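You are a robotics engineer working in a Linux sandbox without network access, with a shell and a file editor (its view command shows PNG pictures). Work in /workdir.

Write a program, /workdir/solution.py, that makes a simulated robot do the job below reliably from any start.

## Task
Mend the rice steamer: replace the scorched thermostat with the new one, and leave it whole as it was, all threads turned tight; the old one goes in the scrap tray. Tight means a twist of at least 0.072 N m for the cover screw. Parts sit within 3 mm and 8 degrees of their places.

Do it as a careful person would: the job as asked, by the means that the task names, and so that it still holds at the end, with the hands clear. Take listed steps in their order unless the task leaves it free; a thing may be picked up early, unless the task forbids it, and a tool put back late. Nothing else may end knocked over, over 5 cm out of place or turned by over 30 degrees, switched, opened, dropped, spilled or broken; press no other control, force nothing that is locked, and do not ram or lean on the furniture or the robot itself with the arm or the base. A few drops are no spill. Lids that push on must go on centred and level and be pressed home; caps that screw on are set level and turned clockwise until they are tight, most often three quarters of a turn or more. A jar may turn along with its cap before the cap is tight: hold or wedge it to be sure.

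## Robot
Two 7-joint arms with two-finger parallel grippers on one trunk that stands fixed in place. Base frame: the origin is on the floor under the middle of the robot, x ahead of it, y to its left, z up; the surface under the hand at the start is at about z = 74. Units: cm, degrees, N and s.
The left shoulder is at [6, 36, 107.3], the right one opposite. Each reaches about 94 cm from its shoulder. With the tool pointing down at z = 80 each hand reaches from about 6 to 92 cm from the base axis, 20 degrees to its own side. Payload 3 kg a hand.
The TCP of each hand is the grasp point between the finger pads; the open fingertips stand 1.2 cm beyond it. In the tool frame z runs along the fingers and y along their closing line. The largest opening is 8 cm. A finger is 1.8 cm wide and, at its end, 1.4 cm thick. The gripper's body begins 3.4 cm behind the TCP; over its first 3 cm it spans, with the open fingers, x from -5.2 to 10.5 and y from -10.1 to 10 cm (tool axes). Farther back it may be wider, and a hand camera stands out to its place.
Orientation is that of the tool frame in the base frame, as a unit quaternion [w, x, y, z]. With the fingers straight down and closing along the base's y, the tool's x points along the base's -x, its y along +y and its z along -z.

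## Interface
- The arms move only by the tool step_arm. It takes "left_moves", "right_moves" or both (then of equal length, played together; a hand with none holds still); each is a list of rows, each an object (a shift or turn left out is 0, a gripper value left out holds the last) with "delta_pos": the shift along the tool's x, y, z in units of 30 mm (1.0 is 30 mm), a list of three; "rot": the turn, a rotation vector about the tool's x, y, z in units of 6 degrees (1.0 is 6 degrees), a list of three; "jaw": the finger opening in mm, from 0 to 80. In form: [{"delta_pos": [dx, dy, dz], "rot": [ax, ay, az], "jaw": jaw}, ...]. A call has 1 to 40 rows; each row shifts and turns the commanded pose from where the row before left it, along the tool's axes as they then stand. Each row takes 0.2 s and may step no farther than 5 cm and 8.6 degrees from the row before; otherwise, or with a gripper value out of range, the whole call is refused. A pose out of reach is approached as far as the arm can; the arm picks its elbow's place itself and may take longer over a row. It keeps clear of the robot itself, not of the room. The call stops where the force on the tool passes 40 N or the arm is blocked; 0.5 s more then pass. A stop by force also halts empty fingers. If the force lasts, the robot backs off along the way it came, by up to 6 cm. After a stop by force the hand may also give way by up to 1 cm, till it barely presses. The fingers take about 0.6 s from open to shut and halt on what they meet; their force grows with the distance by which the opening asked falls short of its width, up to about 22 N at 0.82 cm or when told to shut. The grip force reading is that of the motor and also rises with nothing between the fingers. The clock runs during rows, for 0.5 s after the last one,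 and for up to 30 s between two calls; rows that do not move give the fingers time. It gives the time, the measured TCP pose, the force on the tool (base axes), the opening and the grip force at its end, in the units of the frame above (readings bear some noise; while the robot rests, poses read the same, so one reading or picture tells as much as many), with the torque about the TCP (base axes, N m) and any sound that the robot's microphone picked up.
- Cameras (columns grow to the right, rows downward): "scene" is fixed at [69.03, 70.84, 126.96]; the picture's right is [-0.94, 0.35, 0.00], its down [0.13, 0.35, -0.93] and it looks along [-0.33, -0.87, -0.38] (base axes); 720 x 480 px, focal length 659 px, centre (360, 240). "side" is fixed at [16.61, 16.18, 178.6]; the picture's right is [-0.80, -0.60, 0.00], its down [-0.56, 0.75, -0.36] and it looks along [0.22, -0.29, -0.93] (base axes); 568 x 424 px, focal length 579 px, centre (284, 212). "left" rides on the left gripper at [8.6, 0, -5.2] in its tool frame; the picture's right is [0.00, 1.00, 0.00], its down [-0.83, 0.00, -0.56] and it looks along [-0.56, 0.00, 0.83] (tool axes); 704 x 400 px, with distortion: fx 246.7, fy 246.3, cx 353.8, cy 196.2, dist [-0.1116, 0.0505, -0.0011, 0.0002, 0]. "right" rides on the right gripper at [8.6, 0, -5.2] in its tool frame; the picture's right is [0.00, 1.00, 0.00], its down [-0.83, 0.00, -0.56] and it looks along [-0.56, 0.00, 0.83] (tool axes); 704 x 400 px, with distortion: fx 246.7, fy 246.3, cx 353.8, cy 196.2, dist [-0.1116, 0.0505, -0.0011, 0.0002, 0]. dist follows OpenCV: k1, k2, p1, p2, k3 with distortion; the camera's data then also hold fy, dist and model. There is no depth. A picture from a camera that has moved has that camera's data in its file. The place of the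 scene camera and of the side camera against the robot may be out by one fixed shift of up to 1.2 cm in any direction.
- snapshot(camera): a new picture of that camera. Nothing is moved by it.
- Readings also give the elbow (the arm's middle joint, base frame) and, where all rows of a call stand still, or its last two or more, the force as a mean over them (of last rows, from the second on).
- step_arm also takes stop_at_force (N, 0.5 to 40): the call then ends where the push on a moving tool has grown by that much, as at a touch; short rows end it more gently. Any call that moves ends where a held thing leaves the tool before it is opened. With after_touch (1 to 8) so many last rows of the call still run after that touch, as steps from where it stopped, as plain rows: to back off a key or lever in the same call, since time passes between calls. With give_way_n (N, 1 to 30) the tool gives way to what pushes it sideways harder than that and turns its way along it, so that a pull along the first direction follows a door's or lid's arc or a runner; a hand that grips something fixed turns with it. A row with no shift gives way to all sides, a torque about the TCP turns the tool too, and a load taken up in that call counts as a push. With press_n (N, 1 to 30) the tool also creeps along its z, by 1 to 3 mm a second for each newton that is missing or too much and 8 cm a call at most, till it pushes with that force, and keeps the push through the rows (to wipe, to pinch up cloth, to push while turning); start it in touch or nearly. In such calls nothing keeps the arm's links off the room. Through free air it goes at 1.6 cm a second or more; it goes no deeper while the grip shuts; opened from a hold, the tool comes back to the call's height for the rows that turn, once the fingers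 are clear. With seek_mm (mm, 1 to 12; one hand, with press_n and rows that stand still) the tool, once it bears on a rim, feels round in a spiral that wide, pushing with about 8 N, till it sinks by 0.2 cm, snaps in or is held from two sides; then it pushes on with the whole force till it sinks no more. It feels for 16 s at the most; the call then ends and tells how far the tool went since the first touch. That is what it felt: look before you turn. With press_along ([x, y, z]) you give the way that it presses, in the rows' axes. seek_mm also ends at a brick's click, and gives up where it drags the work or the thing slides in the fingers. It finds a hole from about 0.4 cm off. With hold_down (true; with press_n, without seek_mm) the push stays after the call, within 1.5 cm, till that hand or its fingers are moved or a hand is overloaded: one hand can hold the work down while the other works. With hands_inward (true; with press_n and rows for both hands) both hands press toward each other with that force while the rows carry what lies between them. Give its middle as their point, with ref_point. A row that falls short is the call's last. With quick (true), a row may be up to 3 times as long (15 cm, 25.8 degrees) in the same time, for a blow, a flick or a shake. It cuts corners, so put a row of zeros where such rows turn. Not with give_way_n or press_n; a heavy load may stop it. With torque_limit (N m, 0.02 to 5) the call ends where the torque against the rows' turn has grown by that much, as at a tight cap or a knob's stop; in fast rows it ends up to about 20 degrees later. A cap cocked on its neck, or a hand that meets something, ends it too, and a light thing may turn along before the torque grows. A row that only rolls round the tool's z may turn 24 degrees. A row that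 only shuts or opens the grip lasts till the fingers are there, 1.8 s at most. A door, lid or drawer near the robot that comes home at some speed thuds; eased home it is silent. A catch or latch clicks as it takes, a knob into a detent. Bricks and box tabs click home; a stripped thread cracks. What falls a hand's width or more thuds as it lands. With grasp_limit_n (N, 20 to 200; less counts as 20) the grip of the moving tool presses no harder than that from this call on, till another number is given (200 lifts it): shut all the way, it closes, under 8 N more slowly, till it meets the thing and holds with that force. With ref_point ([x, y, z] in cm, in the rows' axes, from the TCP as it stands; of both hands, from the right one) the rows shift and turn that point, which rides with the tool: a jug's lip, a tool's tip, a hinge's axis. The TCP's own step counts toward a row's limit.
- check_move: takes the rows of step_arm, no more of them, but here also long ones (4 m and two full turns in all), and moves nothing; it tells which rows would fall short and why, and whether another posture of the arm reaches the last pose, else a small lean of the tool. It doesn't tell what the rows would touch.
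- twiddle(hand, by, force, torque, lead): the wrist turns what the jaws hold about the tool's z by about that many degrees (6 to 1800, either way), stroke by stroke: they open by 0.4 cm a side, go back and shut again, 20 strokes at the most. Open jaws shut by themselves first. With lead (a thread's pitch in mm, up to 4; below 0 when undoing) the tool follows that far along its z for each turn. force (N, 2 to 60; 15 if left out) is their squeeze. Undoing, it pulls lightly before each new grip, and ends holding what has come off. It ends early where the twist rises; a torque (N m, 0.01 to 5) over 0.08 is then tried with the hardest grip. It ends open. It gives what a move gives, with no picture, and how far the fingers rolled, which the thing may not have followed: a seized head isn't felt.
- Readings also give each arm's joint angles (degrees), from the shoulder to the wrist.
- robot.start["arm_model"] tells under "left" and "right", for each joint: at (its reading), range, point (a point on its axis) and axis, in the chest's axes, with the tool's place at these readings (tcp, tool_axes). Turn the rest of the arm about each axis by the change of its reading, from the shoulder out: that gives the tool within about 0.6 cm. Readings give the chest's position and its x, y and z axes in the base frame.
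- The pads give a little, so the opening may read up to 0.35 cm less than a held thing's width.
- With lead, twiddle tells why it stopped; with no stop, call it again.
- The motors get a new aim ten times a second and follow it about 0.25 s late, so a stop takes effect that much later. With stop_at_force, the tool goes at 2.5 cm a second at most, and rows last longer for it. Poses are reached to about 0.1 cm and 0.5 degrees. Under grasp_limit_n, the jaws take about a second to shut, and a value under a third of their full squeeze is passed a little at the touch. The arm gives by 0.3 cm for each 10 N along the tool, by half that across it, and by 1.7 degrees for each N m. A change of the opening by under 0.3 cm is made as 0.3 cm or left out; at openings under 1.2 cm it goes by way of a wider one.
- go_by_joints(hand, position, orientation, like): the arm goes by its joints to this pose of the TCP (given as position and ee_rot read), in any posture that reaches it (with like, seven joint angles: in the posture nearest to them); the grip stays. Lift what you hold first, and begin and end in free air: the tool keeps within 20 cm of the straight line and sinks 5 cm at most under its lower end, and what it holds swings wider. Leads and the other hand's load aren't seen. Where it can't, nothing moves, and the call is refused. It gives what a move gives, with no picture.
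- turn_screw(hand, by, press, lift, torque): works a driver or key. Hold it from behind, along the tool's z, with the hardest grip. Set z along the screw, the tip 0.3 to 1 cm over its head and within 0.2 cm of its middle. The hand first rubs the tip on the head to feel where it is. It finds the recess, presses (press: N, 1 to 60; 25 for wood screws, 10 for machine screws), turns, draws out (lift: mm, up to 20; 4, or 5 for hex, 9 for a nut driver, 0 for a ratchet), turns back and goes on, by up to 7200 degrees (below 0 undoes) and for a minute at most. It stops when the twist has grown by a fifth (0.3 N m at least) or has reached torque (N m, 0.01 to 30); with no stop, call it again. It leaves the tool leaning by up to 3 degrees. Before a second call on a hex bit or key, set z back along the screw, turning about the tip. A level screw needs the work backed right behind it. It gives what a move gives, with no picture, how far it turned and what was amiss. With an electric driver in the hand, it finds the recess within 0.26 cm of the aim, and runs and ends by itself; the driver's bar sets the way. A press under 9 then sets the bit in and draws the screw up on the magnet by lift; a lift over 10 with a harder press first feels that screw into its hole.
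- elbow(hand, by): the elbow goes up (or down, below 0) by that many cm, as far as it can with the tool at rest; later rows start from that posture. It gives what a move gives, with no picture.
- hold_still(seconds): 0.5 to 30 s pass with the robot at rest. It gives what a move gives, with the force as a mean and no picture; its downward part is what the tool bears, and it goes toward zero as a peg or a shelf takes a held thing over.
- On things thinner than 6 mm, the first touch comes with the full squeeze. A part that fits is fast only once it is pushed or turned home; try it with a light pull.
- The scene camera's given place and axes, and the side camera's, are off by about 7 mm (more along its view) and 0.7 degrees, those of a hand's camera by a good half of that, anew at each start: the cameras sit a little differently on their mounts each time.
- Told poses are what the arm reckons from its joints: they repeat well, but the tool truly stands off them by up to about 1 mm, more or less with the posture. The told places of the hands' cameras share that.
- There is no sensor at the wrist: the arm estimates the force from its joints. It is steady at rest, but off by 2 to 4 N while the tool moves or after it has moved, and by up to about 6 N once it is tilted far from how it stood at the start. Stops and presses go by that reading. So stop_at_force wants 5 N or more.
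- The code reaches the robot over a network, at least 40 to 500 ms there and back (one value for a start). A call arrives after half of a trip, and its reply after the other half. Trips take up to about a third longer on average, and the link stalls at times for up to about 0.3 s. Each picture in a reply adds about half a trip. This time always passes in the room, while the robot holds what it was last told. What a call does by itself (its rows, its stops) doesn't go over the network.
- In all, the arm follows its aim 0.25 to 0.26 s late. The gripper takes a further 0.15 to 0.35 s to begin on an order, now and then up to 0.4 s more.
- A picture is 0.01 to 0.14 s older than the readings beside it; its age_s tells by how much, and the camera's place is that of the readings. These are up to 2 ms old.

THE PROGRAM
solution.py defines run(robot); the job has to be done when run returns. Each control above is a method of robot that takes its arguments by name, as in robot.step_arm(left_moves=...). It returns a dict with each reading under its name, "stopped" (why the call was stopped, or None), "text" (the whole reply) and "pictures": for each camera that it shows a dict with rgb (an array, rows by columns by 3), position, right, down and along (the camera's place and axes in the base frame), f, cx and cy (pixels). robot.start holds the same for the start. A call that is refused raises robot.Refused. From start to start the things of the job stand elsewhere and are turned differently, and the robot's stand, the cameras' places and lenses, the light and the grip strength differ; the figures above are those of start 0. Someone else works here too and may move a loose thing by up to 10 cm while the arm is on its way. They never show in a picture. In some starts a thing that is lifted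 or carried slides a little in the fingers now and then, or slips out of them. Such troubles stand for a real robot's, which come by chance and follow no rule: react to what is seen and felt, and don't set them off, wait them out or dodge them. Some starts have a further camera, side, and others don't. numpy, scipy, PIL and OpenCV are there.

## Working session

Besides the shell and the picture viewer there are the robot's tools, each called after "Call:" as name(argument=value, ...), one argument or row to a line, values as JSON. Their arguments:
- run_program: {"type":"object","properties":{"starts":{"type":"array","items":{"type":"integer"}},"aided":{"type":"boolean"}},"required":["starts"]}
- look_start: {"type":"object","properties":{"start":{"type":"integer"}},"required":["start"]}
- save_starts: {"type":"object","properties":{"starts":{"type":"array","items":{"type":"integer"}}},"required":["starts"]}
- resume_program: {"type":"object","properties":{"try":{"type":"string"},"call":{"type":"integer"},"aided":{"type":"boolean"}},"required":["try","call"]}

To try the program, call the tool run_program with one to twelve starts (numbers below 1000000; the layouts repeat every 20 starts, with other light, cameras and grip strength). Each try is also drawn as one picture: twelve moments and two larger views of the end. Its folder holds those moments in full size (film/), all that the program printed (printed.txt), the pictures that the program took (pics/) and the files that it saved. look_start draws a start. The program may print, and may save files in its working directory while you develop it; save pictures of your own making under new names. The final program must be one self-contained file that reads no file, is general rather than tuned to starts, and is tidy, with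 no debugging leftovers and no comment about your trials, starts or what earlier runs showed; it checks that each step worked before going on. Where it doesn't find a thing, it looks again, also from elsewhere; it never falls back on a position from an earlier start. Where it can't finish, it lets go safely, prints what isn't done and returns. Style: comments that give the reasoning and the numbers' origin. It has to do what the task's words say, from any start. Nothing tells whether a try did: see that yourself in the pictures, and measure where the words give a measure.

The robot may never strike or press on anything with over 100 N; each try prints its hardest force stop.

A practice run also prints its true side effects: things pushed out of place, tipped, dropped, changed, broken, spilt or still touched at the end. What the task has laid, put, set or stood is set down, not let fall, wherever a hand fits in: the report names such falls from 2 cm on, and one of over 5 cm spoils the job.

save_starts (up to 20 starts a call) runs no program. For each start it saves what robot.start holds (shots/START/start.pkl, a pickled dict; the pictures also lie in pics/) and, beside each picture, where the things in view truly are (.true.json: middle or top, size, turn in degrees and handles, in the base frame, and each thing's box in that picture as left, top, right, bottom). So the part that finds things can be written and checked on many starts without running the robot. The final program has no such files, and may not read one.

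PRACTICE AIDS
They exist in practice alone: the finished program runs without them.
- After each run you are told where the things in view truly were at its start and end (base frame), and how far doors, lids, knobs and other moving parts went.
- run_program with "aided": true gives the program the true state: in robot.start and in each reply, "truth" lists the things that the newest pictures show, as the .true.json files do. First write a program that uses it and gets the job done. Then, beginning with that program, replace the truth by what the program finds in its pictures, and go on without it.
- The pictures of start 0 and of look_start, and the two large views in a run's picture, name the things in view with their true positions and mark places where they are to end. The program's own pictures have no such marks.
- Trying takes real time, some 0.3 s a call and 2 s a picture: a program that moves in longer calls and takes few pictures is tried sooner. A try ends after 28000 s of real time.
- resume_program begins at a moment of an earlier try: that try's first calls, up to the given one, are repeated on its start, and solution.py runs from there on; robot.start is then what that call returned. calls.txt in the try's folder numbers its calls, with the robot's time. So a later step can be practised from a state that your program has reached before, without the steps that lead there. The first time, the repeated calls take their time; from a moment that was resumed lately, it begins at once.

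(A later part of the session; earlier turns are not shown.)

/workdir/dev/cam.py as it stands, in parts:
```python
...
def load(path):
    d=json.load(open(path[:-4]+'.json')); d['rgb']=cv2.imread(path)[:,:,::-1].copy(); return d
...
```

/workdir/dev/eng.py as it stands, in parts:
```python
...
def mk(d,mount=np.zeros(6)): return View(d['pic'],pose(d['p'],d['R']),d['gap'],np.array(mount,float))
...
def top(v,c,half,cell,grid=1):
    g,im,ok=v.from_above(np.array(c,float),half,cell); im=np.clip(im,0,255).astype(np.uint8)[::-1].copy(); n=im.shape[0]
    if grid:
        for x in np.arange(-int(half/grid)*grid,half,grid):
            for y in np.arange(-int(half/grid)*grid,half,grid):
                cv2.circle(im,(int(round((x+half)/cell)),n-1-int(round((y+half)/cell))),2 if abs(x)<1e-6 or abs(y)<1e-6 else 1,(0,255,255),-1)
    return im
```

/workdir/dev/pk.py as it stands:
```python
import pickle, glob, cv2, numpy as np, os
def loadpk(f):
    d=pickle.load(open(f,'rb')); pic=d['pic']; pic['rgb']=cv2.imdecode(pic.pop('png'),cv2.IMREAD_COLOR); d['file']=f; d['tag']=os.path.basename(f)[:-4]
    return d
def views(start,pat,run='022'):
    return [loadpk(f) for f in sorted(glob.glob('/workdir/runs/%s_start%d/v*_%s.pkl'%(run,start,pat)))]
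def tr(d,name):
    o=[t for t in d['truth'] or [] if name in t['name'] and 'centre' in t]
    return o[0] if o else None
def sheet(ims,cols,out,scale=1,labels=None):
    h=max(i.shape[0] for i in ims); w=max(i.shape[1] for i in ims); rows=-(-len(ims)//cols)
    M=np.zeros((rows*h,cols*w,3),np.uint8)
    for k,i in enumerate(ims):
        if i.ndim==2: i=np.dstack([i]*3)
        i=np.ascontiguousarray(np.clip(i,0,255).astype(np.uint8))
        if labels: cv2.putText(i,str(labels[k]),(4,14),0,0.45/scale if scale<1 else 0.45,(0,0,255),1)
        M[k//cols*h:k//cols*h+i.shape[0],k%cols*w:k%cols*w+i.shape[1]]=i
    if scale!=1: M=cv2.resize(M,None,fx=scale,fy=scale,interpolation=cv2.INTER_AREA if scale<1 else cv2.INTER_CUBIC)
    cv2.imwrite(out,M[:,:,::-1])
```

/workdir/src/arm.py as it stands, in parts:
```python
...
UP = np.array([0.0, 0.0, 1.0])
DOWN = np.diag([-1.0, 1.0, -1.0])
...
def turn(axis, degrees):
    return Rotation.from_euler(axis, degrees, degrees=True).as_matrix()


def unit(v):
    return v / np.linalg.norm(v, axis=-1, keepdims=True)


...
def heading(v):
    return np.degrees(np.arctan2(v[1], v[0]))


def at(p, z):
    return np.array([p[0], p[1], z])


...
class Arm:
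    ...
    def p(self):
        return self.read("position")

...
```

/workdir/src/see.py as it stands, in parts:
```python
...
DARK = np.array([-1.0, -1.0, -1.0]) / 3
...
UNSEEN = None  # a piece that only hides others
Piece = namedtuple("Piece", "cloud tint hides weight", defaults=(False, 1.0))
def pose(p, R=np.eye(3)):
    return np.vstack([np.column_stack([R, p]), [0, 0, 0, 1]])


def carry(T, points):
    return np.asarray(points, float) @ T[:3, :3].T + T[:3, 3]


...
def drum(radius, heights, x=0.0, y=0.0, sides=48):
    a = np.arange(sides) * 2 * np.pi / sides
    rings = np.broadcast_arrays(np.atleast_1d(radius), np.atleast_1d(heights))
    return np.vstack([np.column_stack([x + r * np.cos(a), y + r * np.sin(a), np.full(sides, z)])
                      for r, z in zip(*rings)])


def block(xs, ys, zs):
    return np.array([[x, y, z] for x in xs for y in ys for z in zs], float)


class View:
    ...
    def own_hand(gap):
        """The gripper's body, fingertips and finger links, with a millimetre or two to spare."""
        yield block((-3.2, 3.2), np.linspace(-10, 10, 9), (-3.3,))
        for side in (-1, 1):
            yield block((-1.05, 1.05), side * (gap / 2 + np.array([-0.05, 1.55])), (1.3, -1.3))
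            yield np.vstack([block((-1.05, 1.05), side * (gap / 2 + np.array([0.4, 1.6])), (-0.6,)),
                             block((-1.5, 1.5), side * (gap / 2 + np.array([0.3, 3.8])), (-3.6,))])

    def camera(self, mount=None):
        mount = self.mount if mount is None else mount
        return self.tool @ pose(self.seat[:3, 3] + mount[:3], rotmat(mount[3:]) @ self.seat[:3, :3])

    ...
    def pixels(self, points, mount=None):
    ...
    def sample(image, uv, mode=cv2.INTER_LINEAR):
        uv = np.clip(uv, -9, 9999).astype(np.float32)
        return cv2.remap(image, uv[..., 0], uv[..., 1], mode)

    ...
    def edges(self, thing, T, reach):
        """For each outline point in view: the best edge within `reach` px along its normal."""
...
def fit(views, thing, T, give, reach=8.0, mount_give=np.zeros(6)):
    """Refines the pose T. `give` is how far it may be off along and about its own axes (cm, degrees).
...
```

View /workdir/pics/a.png

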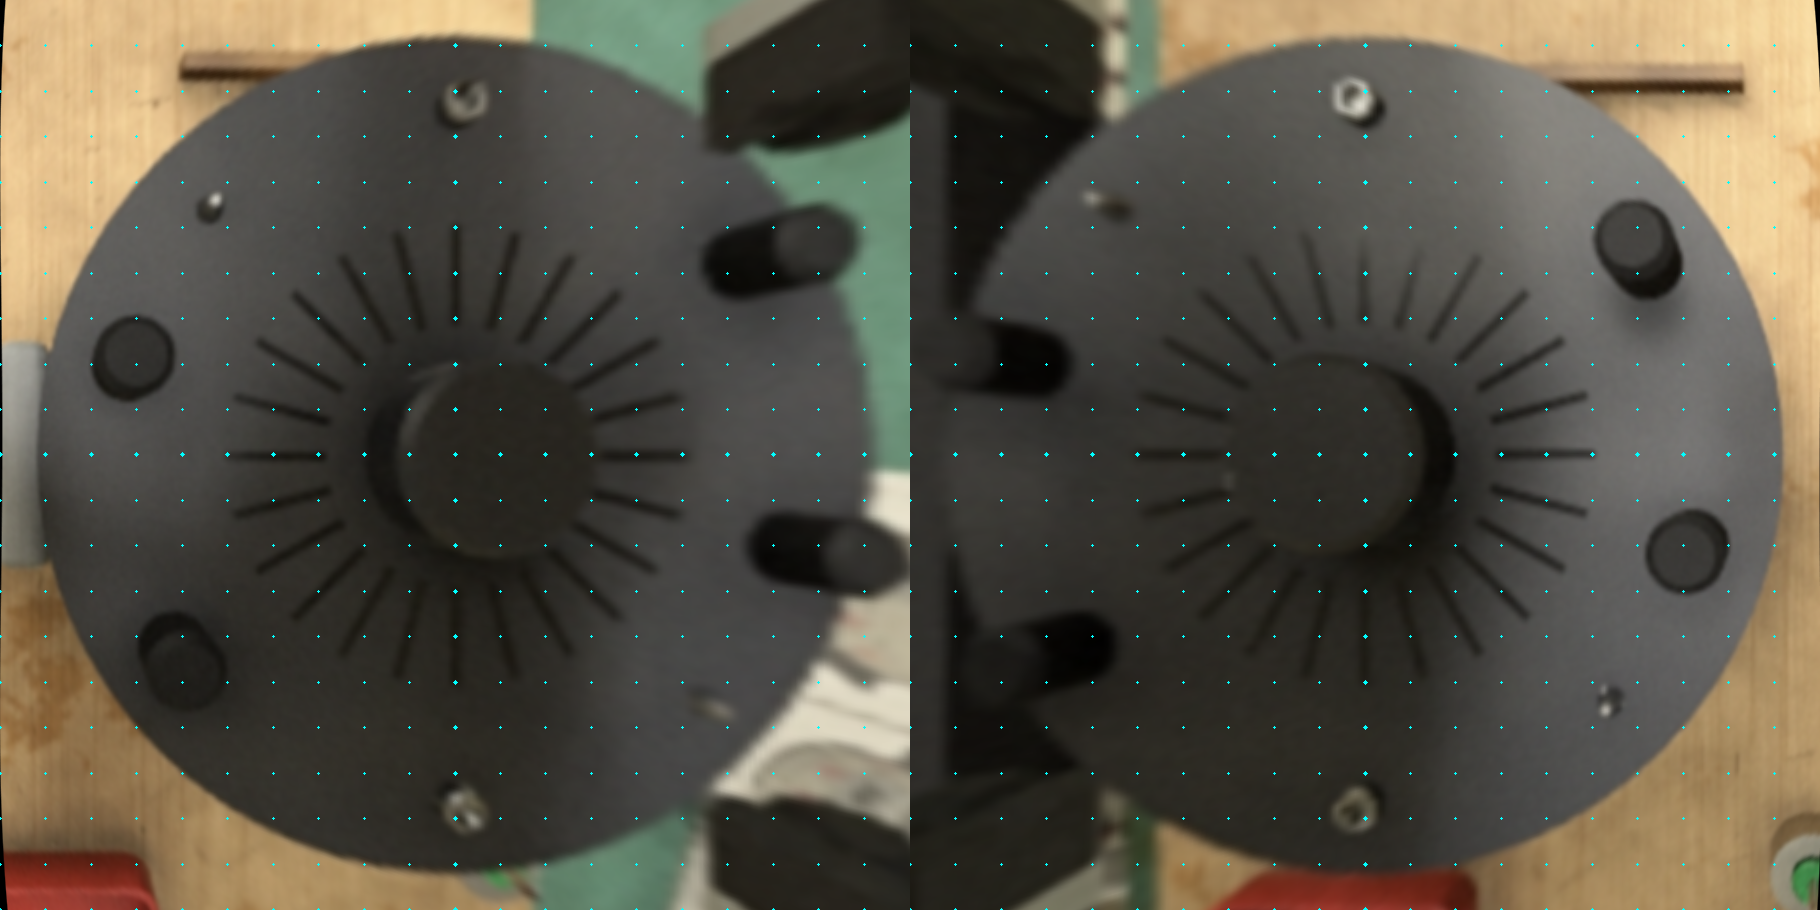

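View /workdir/pics/b.png

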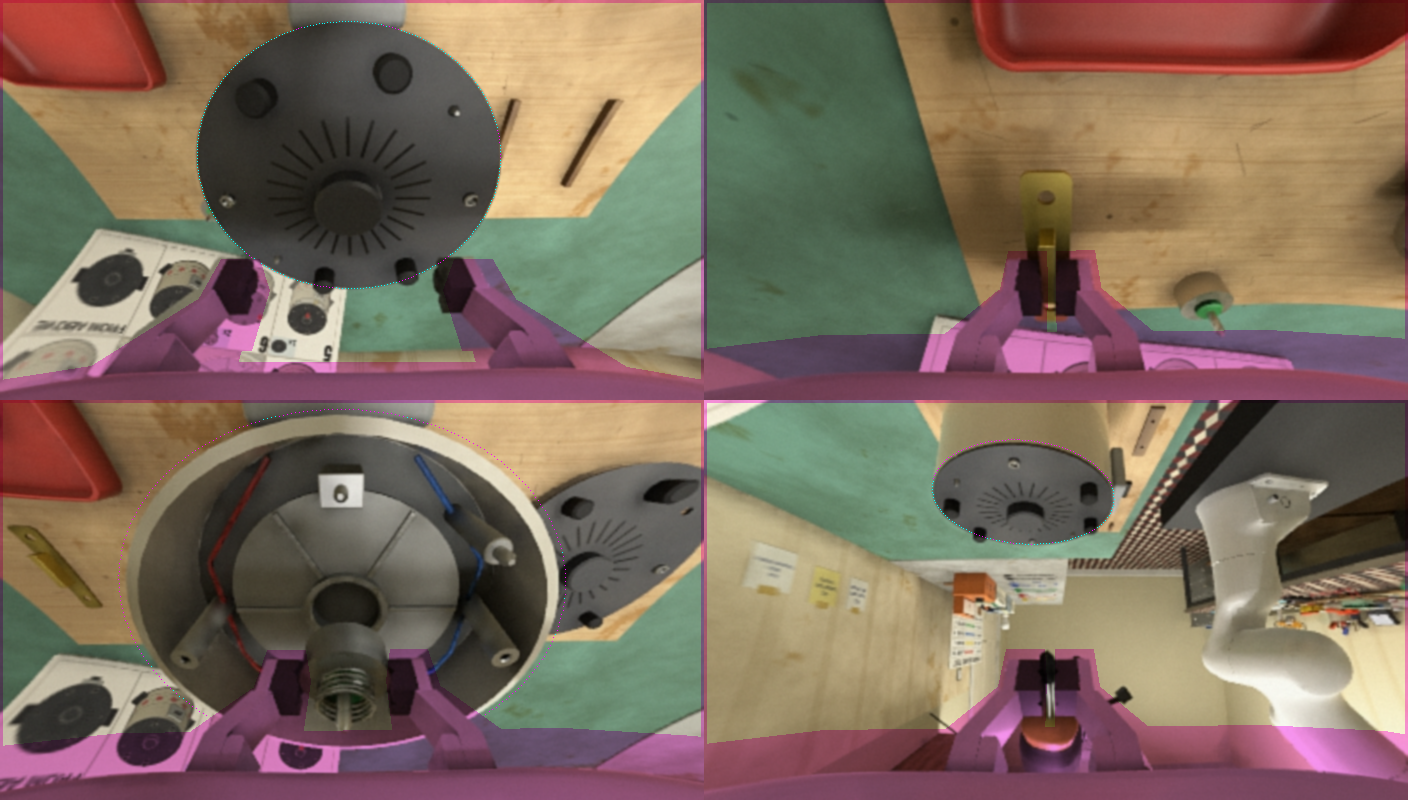

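```bash
cd /workdir && sed -i 's/yield block((-3.2, 3.2), np.linspace(-10, 10, 9), (-3.3,))/yield block((-3.2, 3.2), np.linspace(-10, 10, 9), (-3.9,))/; s/side \* (gap \/ 2 + np.array(\[0.3, 3.8\])), (-3.6,))/side * (gap \/ 2 + np.array([0.3, 3.8])), (-4.2,))/' src/see.py && cat > src/things.py <<'E'


# ---------------------------------------------------------------- the things
def spoke(inner, outer, width, degrees, z=0.0):
    return block((inner, outer), (-width / 2, width / 2), (z,)) @ turn("z", degrees).T


SCREWS = np.array([[0.0, 7.6, 0.0], [0.0, -7.6, 0.0]])
COVER = [Piece(drum(9.2, (0.0, -0.3), sides=96), DARK),
         Piece(drum(2.05, (0.0, 1.55)), UNSEEN, True),
         *(Piece(spoke(2.9, 5.0, 0.2, a), DARK, False, 0.5) for a in range(0, 360, 15)),
         *(Piece(drum((0.9, 0.8), (0.0, 1.5), s * x, s * y), DARK, True, 0.3)
           for x, y in ((-7.15, 1.95), (-6.1, -4.3)) for s in (1, -1))]
E
cat > dev/calall.py <<'E'
from eng import *
import pickle
out={}
for s in (1,2,3,4,5,6,7,8,9,10,14,18):
  for h in 'rl':
    D=views(s,h+'_cal*'); V=[mk(d) for d in D]; S=np.array(tr(D[0],'bottom cover')['centre'])
    T,q,m=fit(V,COVER[:1],pose(at(S,90.1)),[1,1,0,0,0,0],12,[.5,.5,.5,.5,.5,.5])
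    T,q,m=fit(V,COVER,T,[1,1,0,0,0,3],4,[.5,.5,.5,.5,.5,.5])
    e=[]
    for v in V:
        Tv,qv,_=fit([v],COVER,T,[1,1,1,0,0,3],3); e.append([*(Tv[:3,3]-T[:3,3]),heading(Tv[:3,0])])
    e=np.array(e); out[s,h]=(m,T)
    print(s,h,'pos',T[:2,3]-S[:2],'yaw %.2f q %.2f'%(heading(T[:3,0]),q),'m',m,'maxdev',np.abs(e-[0,0,0,heading(T[:3,0])]).max(0))
pickle.dump(out,open('/workdir/dev/mounts.pkl','wb'))
E
cd dev && time python3 calall.py
```

```text
1 r pos [0.01 0.11] yaw 0.04 q 0.82 m [-0.17 -0.25  0.07 -0.25 -0.21  0.2 ] maxdev [0.01 0.02 0.04 0.08]
1 l pos [0.04 0.07] yaw 0.34 q 0.82 m [ 0.02  0.28 -0.02 -0.68 -0.37 -0.47] maxdev [0.03 0.01 0.02 0.06]
2 r pos [0.05 0.15] yaw 0.48 q 0.80 m [-0.17 -0.1   0.94  0.06 -0.39 -0.67] maxdev [0.02 0.05 0.05 0.08]
2 l pos [0.03 0.11] yaw 0.22 q 0.80 m [ 0.19  0.29  0.28 -0.32 -0.53  0.21] maxdev [0.02 0.01 0.05 0.08]
3 r pos [-0.02  0.07] yaw 0.27 q 0.81 m [ 0.13  0.01  0.42  0.01  0.06 -0.61] maxdev [0.02 0.01 0.04 0.09]
3 l pos [-0.02  0.14] yaw 0.36 q 0.82 m [ 0.3   0.2  -0.04  0.25  0.06 -0.61] maxdev [0.03 0.02 0.02 0.08]
4 r pos [-0.11  0.18] yaw 0.02 q 0.78 m [-0.02  0.5  -0.09  0.24 -0.17  0.06] maxdev [0.04 0.03 0.07 0.09]
4 l pos [-0.    0.04] yaw 0.53 q 0.82 m [-0.22 -0.22 -0.16 -0.19 -0.3  -0.81] maxdev [0.03 0.02 0.02 0.09]
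5 r pos [-0.12 -0.07] yaw 0.26 q 0.81 m [ 0.45 -0.1  -0.24 -0.34  0.01 -0.27] maxdev [0.03 0.02 0.07 0.08]
5 l pos [-0.05  0.  ] yaw -0.09 q 0.82 m [-0.09  0.21 -0.02 -0.02  0.04 -0.12] maxdev [0.04 0.01 0.05 0.04]
6 r pos [-0.06  0.14] yaw 0.40 q 0.80 m [-0.04  0.37  0.51 -0.25  0.02  0.1 ] maxdev [0.03 0.03 0.05 0.08]
6 l pos [0.04 0.08] yaw 0.07 q 0.81 m [-0.01 -0.14  0.22  0.25  0.17 -0.02] maxdev [0.05 0.01 0.07 0.03]
7 r pos [ 0.13 -0.01] yaw -0.49 q 0.81 m [-0.06 -0.06 -0.02 -0.12  0.02  0.7 ] maxdev [0.03 0.02 0.04 0.06]
7 l pos [ 0.07 -0.  ] yaw 0.05 q 0.81 m [ 0.17 -0.12  0.22 -0.17  0.26 -0.04] maxdev [0.01 0.01 0.05 0.07]
8 r pos [-0.02  0.11] yaw 0.14 q 0.79 m [-0.44 -0.13  0.87 -0.38 -0.19 -0.05] maxdev [0.02 0.02 0.06 0.13]
8 l pos [-0.02  0.02] yaw -0.05 q 0.82 m [ 0.1  -0.1   0.08 -0.03 -0.01  0.37] maxdev [0.02 0.01 0.03 0.07]
9 r pos [ 0.07 -0.12] yaw 0.21 q 0.80 m [ 0.04  0.33 -0.59 -0.51 -0.05 -0.04] maxdev [0.03 0.02 0.05 0.09]
9 l pos [ 0.01 -0.07] yaw -0.05 q 0.79 m [ 0.17 -0.19  0.35 -0.32 -0.31  0.04] maxdev [0.04 0.01 0.05 0.1 ]
10 r pos [0.16 0.1 ] yaw -0.16 q 0.79 m [ 0.13 -0.27 -0.47 -0.08 -0.6   0.42] maxdev [0.02 0.01 0.08 0.09]
10 l pos [0.06 0.04] yaw 0.13 q 0.80 m [ 0.27 -0.4  -0.56  0.25 -0.02 -0.23] maxdev [0.02 0.01 0.06 0.08]
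14 r pos [-0.13 -0.03] yaw 0.04 q 0.79 m [ 0.3  -0.41  0.1  -0.28 -0.16 -0.27] maxdev [0.01 0.02 0.04 0.1 ]
14 l pos [-0.   -0.05] yaw 0.21 q 0.81 m [-0.17 -0.17  0.4   0.4   0.05  0.3 ] maxdev [0.02 0.01 0.04 0.06]
18 r pos [ 0.04 -0.15] yaw -0.12 q 0.76 m [ 0.45  0.42  0.04  0.13 -0.06 -0.3 ] maxdev [0.03 0.01 0.06 0.17]
18 l pos [ 0.   -0.08] yaw 0.18 q 0.80 m [-0.26  0.35 -0.04 -0.19 -0.62  0.02] maxdev [0.03 0.02 0.08 0.11]
real	0m43.033s
user	0m42.770s
sys	0m0.129s
```

```bash
cd /workdir && cat >> dev/eng.py <<'E'
import pickle
MOUNTS=pickle.load(open('/workdir/dev/mounts.pkl','rb')) if os.path.exists('/workdir/dev/mounts.pkl') else {}
def cal(s,pat,run='022'):
    D=views(s,pat,run)
    for d in D: d['v']=mk(d,MOUNTS[s,d['side'][0]][0])
    return D
E
cd dev && python3 - <<'E'
from eng import *
RIM=[Piece(drum(8.8,0,sides=96),DARK)]
ims=[]
for pat,z in (('r_well',89.8),('r_oldheld0',89.8),('r_well',85.2),('r_oldheld0',85.2)):
    d=cal(9,pat)[0]; v=d['v']; S=np.array(tr(d,'upturned')['centre'])+[1.05,0,0]
    T,q,_=fit([v],RIM,pose(at(S,89.8)),[1,1,0,0,0,0],6); print(T[:3,3],q,fit([v],RIM,T,[1,1,1,0,0,0],6)[0][:3,3])
    ims.append(top(v,at(T[:3,3],z),10,0.025))
sheet(ims,2,'../pics/a.png')
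E
```

```text
[47.99 13.37 89.8 ] 0.9943026199194663 [47.99 13.37 89.78]
[47.96 13.37 89.8 ] 0.5882352941176471 [47.97 13.38 89.83]
[47.99 13.37 89.8 ] 0.9943026199194663 [47.99 13.37 89.78]
[47.96 13.37 89.8 ] 0.5882352941176471 [47.97 13.38 89.83]
```

View /workdir/pics/a.png

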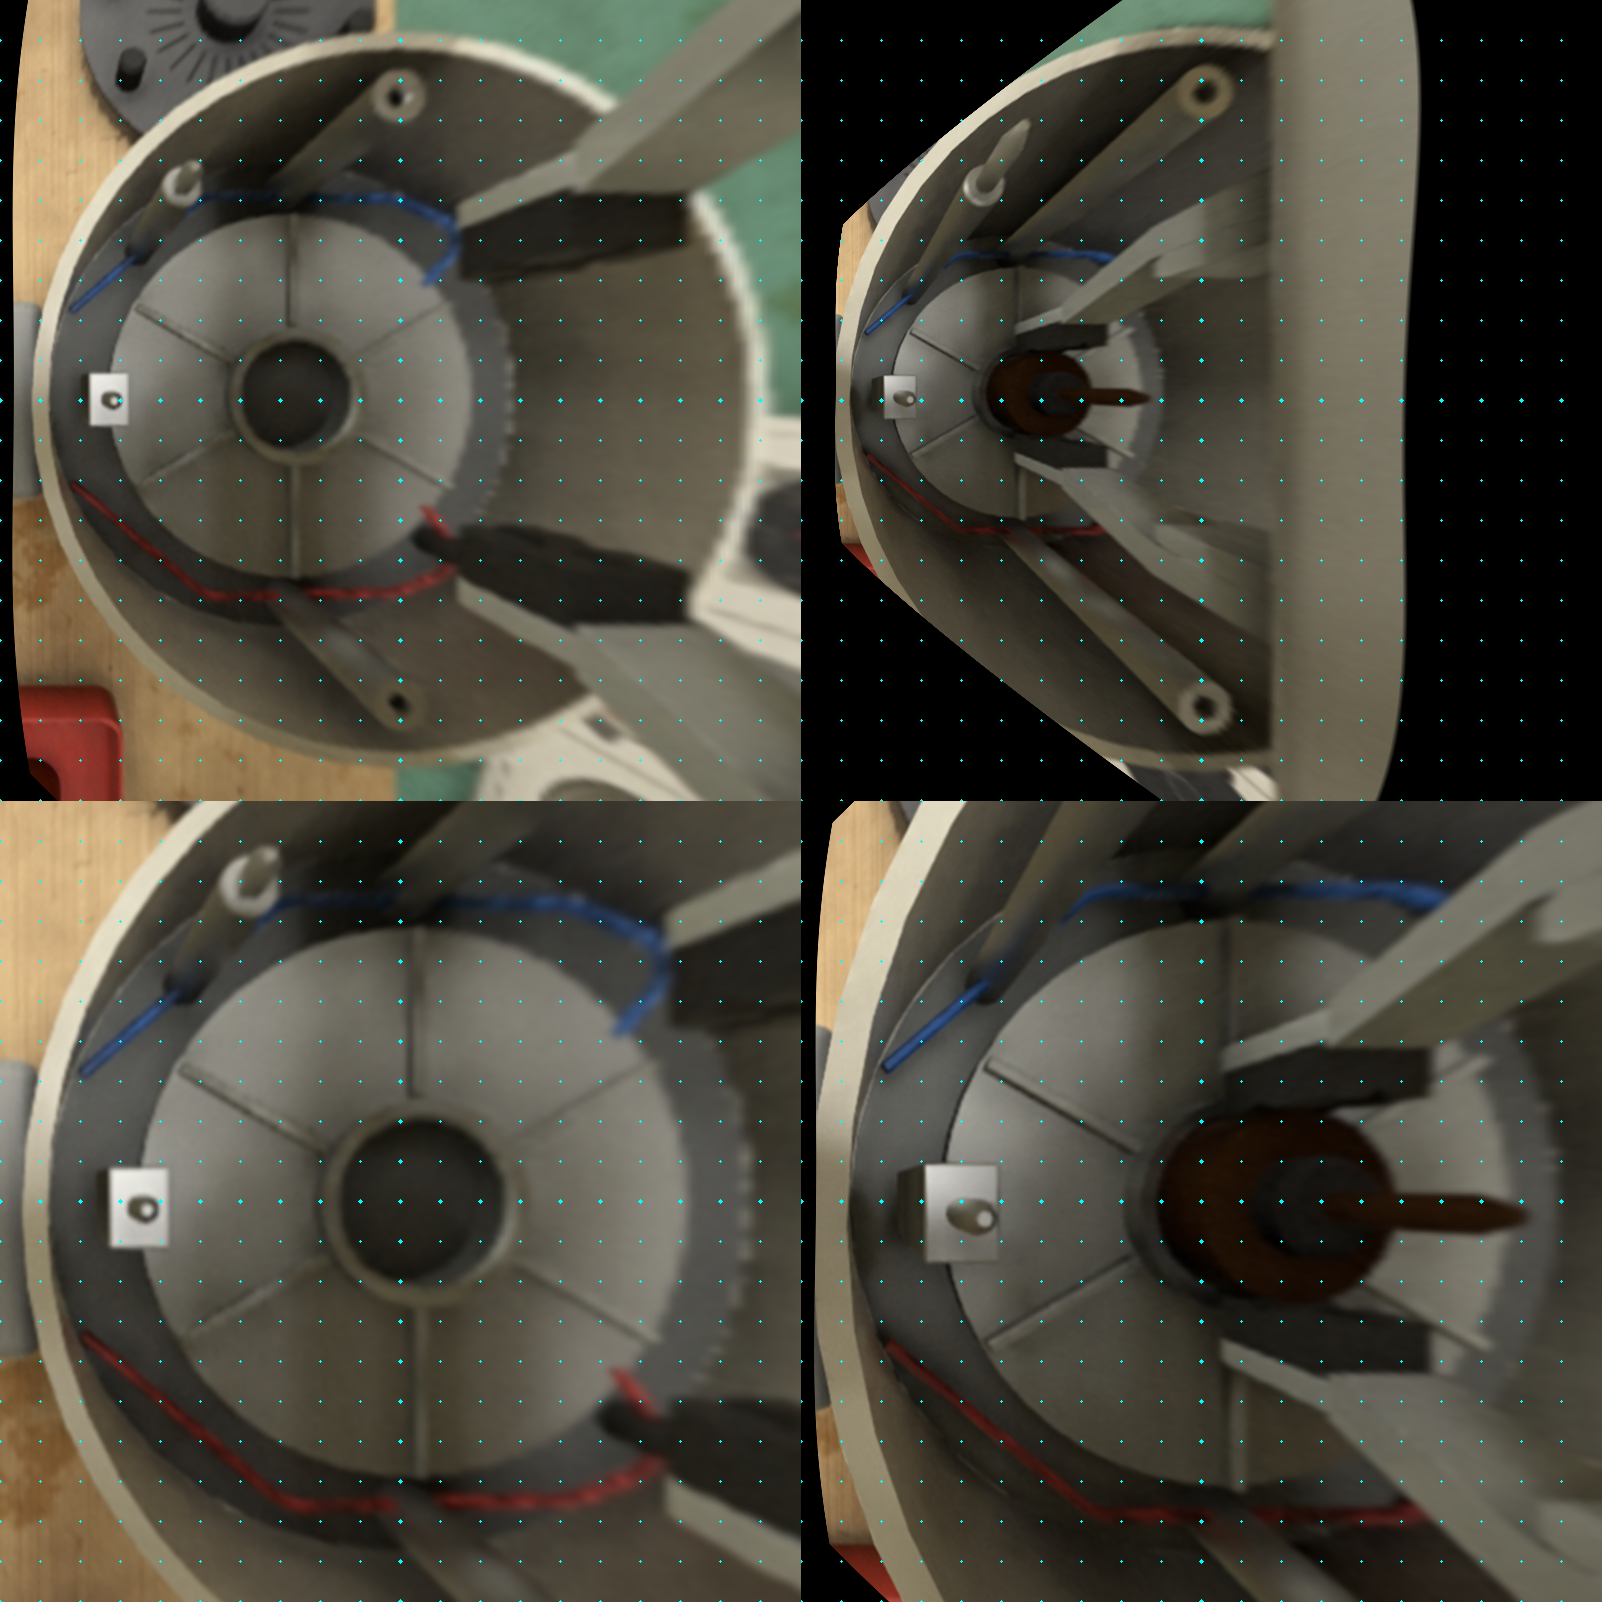

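```bash
cd /workdir && cat >> dev/eng.py <<'E'
def measure(pairs,piece,free=(1,1,1,1,0),others=(),tie=True,reach=4):
    """pairs: (view,T); fits shift xyz and x/y scale of one piece"""
    c=piece.cloud.mean(0); x=np.zeros(5); free=np.array(free,bool)
    def warp(P,x): return (P-c)*[1+x[3],1+(x[3] if tie else x[4]),1]+c+x[:3]
    def unwarp(P,x): return (P-c-x[:3])/[1+x[3],1+(x[3] if tie else x[4]),1]+c
    for span in np.geomspace(reach,2,5):
        pc=piece._replace(cloud=warp(piece.cloud,x)); F=[v.edges([pc,*[o._replace(tint=None) for o in others]],T,span) for v,T in pairs]
        base=[unwarp(f[0],x) for f in F]; w=np.concatenate([f[3] for f in F])
        def res(z):
            y=x.copy(); y[free]=z
            return np.concatenate([np.sum((v.pixels(carry(T,warp(b,y)))-f[2])*f[1],1) for (v,T),f,b in zip(pairs,F,base) if len(b)])*np.sqrt(w)
        r=least_squares(res,x[free],loss='cauchy',f_scale=span/3); x[free]=r.x
    P=warp(piece.cloud,x); lo,hi=P.min(0),P.max(0)
    return 'c %s half %s q %.2f'%(np.round((lo+hi)/2,2),np.round((hi-lo)/2,2),np.mean(w*(np.abs(r.fun)<1)))
E
cd dev && python3 - <<'E'
from eng import *
RIM=[Piece(drum(8.8,0,sides=96),DARK)]+[Piece(drum(0.25,0,0,y),DARK,False,5) for y in (7.6,-7.6)]+[Piece(drum(0.65,0,0,y),-DARK,False,2) for y in (7.6,-7.6)]
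pairs=[];wp=[];lv=[];old=[];newp=[]
for s in (2,5,7,9,14,18):
  for d in cal(s,'r_well')+cal(s,'r_old*')+cal(s,'r_newplaced')+cal(s,'r_lever')+cal(s,'r_leverheld0')+cal(s,'r_leverheld1')+cal(s,'?_open')[1:]:
    t=tr(d,'upturned')
    if t is None or np.linalg.norm(d['p'][:2]-t['centre'][:2])>5: continue
    v=d['v']; Z=turn('z',t['yaw']+90); S=np.array(t['centre'])+Z@[1.05,0,0]
    T,q,_=fit([v],RIM,pose(at(S,89.8),Z),[1,1,0,0,0,2],5); pairs.append((v,T))
    tag=d['tag'][7:]
    if tag in('well','oldheld1'): wp.append((v,T))
    if tag in('lever','leverheld0','open'): lv.append((v,T))
    if tag in('old','oldheld0'): old.append((v,T))
    if tag=='newplaced': newp.append((v,T))
    if s==9: print(d['tag'],T[:2,3]-S[:2],round(heading(T[:3,0])-t['yaw']-90,2),round(q,2))
print('inner',measure(pairs,RIM[0]))
print('outer',measure(pairs,Piece(drum(9.2,0,sides=96),-DARK),(0,0,0,1,0)))
print('hole',measure(pairs,RIM[1],reach=2),measure(pairs,RIM[2],reach=2)); print('boss',measure(pairs,RIM[3],reach=2),measure(pairs,RIM[4],reach=2))
print('guide',measure(pairs,Piece(drum(0.5,0,-5.4,5.4),-DARK),reach=2))
print('plate',measure(pairs,Piece(drum(6.55,-4.05,sides=96),-DARK)))
print('well',measure(wp,Piece(drum(1.96,-3.65),DARK),(0,0,1,1,0)))
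nolv=[p for p in pairs if all(p[0] is not l[0] for l in lv)]
print('post',measure(nolv,Piece(block((-7.65,-6.45),(-.78,.78),(-1.6,)),-DARK),(1,1,1,1,1),tie=False))
print('lever',measure(lv,Piece(block((-8,1.4),(-.9,.9),(-1.4,)),YELLOW),(1,1,1,1,1),tie=False))
print('lever hole',measure(lv,Piece(drum(0.3,-1.4,-7),-YELLOW),(1,1,0,1,0),reach=3),measure(lv,Piece(drum(0.3,-1.4,0),-YELLOW),(1,1,0,1,0),reach=3))
print('old',measure(old,Piece(drum(1.9,(-3.6,-2.7)),np.array([1.,-.5,-.5])),(1,1,1,1,0)))
ims=[]
for s,pat,n,z,h in ((9,'r_lever2','lever',75.4,5.5),(9,'r_lever2held0','lever',75.4,5.5),(5,'r_newclean','new th',77.2,3),(5,'r_newheld0','new th',77.2,3),(5,'r_leverplaced','new th',77.2,3),(5,'r_oldplaced','scorched',77.6,3)):
    d=cal(s,pat)[-1]; t=tr(d,n); ims.append(top(d['v'],at(t['centre'],z),h,h/300)); print(d['tag'],t,d['v'].camera()[:3,3])
sheet(ims,3,'../pics/a.png')
E
```

```text
v065_r_well [ 0.14 -0.13] 0.2 0.86
v058_r_old [ 0.12 -0.15] 0.16 0.83
v059_r_oldheld0 [ 0.11 -0.14] 0.52 0.47
v060_r_oldheld1 [ 0.12 -0.15] 0.13 0.84
v071_r_newplaced [ 0.12 -0.14] 0.2 0.82
v045_r_lever [ 0.14 -0.11] 0.08 0.88
v046_r_leverheld0 [ 0.14 -0.13] -0.02 0.86
v047_r_leverheld1 [ 0.12 -0.14] 0.1 0.89
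v044_r_open [ 0.15 -0.14] 0.26 0.82
v079_l_open [ 0.04 -0.08] 0.09 0.82
inner c [-0.02  0.    0.01] half [8.78 8.78 0.  ] q 0.95
outer c [0. 0. 0.] half [9.22 9.22 0.  ] q 0.77
hole c [-0.11  7.58  0.01] half [0.2 0.2 0. ] q 0.88 c [-0.11 -7.53  0.03] half [0.19 0.19 0.  ] q 0.88
boss c [-0.04  7.6   0.04] half [0.66 0.66 0.  ] q 0.93 c [-0.06 -7.59  0.04] half [0.65 0.65 0.  ] q 0.54
guide c [-5.4   5.44 -0.08] half [0.49 0.49 0.  ] q 0.67
plate c [ 0.   -0.01 -4.1 ] half [6.62 6.62 0.  ] q 0.82
well c [ 0.    0.   -3.78] half [1.98 1.98 0.  ] q 0.92
post c [-7.02 -0.02 -1.63] half [0.56 0.76 0.  ] q 0.70
lever c [-3.33  0.   -1.38] half [4.66 0.89 0.  ] q 0.57
lever hole c [-7.05 -0.01 -1.4 ] half [0.25 0.25 0.  ] q 0.34 c [ 0.16  0.03 -1.4 ] half [0.31 0.31 0.  ] q 0.40
old c [-0.13 -0.03 -3.19] half [1.91 1.91 0.45] q 0.60
v073_r_lever2 {'name': 'switch lever', 'centre': [55.7, -20.7, 75.8], 'size': [1.8, 9.4, 1.2], 'yaw': -93.0, 'tilt': 0, 'foot_top_z': [75.2, 76.4]} [ 47.08 -20.44  87.86]
v074_r_lever2held0 {'name': 'switch lever', 'centre': [55.7, -20.6, 75.8], 'size': [1.8, 9.4, 1.2], 'yaw': -90.0, 'tilt': 0, 'foot_top_z': [75.2, 76.4]} [ 47.09 -20.44  82.58]
v054_r_newclean {'name': 'new thermostat', 'centre': [59.2, -11.9, 77.1], 'size': [3.8, 3.8, 3.9], 'yaw': -19.0, 'tilt': 0, 'foot_top_z': [75.2, 79.1]} [ 49.91 -12.05  89.56]
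v067_r_newheld0 {'name': 'new thermostat', 'centre': [59.2, -11.9, 77.2], 'size': [3.8, 3.8, 3.9], 'yaw': -19.0, 'tilt': 0, 'foot_top_z': [75.2, 79.1]} [ 49.96 -12.15  83.09]
v050_r_leverplaced {'name': 'new thermostat', 'centre': [59.2, -11.9, 77.1], 'size': [3.8, 3.8, 3.9], 'yaw': -19.0, 'tilt': 0, 'foot_top_z': [75.2, 79.1]} [ 46.7  -21.58  88.23]
v064_r_oldplaced {'name': 'scorched thermostat', 'centre': [42.8, -17.1, 77.5], 'size': [3.8, 3.8, 3.9], 'yaw': -90.0, 'tilt': 0, 'foot_top_z': [75.6, 79.5]} [ 33.64 -17.29  89.52]
```

View /workdir/pics/a.png

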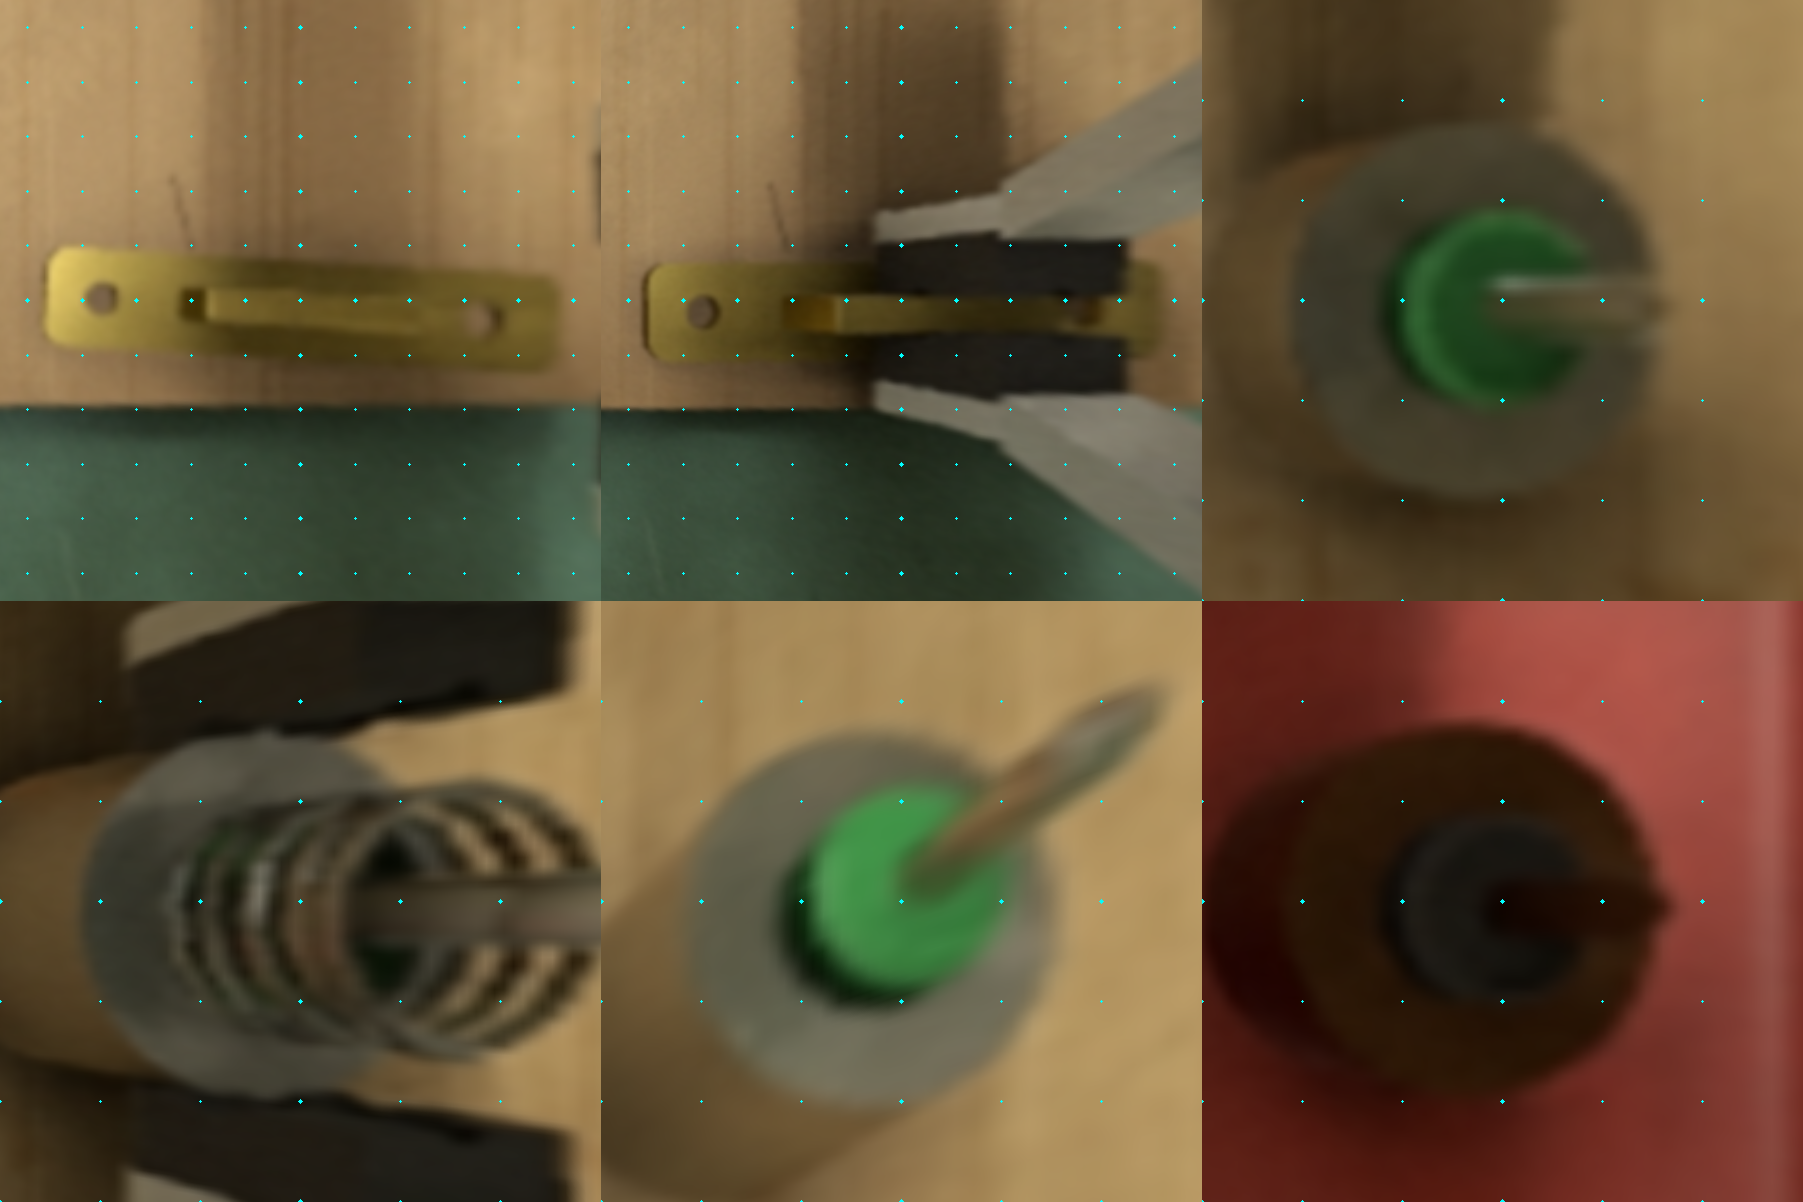

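```bash
cd /workdir && cat >> dev/eng.py <<'E'
def plane(v,T,xr,yr,cell,grid=1):
    xs=np.arange(xr[0],xr[1],cell); ys=np.arange(yr[1],yr[0],-cell); X,Y=np.meshgrid(xs,ys)
    im=np.clip(v.sample(v.rgb,v.pixels(carry(T,np.stack([X,Y,0*X],-1)))),0,255).astype(np.uint8)
    for x in np.arange(np.ceil(xr[0]),xr[1],grid):
        for y in np.arange(np.ceil(yr[0]),yr[1],grid):
            cv2.circle(im,(int(round((x-xr[0])/cell)),int(round((yr[1]-y)/cell))),2 if abs(x)<1e-6 or abs(y)<1e-6 else 1,(0,255,255),-1)
    return im
E
cd dev && python3 - <<'E'
from eng import *
ims=[]
for s,pat,k in ((9,'r_drvlaid',0),(5,'r_tray',0),(9,'l_offer',0),(9,'l_offer2',0),(5,'l_tip',0),(9,'r_given',0),(18,'r_driver',0),(18,'r_cal3',0)):
    d=cal(s,pat)[k]; t=tr(d,'driver'); print(d['tag'],t and (t['centre'],t['yaw'],t['tilt']),d['v'].camera()[:3,3])
    if t is None: continue
    c=np.array(t['centre'])
    if 'offer' in pat or 'given' in pat: a=(turn('x',-45)@DOWN)[:,2]
    elif 'tip' in pat: a=-UP
    else: a=turn('z',t['yaw']+90)@turn('x',7)@[0,-1,0]
    y=unit(np.cross(d['v'].camera()[:3,3]-c,a)); T=pose(c,np.column_stack([a,y,np.cross(a,y)]))
    ims.append(plane(d['v'],T,(-6.5,6),(-2.6,2.6),0.016))
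sheet(ims,2,'../pics/a.png')
E
```

```text
v036_r_drvlaid ([31.8, 4.9, 76.8], -89.0, 0) [31.47 -7.35 87.87]
v061_r_tray ([36.7, 0.1, 76.8], -89.0, 0) [ 33.73 -17.18  95.59]
v020_l_offer ([44.9, 2.1, 107.9], -89.0, 38) [ 36.1   12.41 118.07]
v021_l_offer2 ([44.9, 2.1, 107.9], -89.0, 38) [ 36.15   7.49 113.12]
v024_l_tip ([52.6, 14.3, 96.8], -87.0, 84) [ 44.13  14.73 104.8 ]
v022_r_given ([44.9, 2.0, 107.9], -89.0, 38) [ 44.77 -16.07 109.68]
v016_r_driver ([41.8, 0.0, 76.8], -90.0, 0) [ 41.44 -12.77  87.14]
v006_r_cal3 ([41.8, 0.0, 76.8], -90.0, 0) [ 57.46  -0.67 102.35]
```

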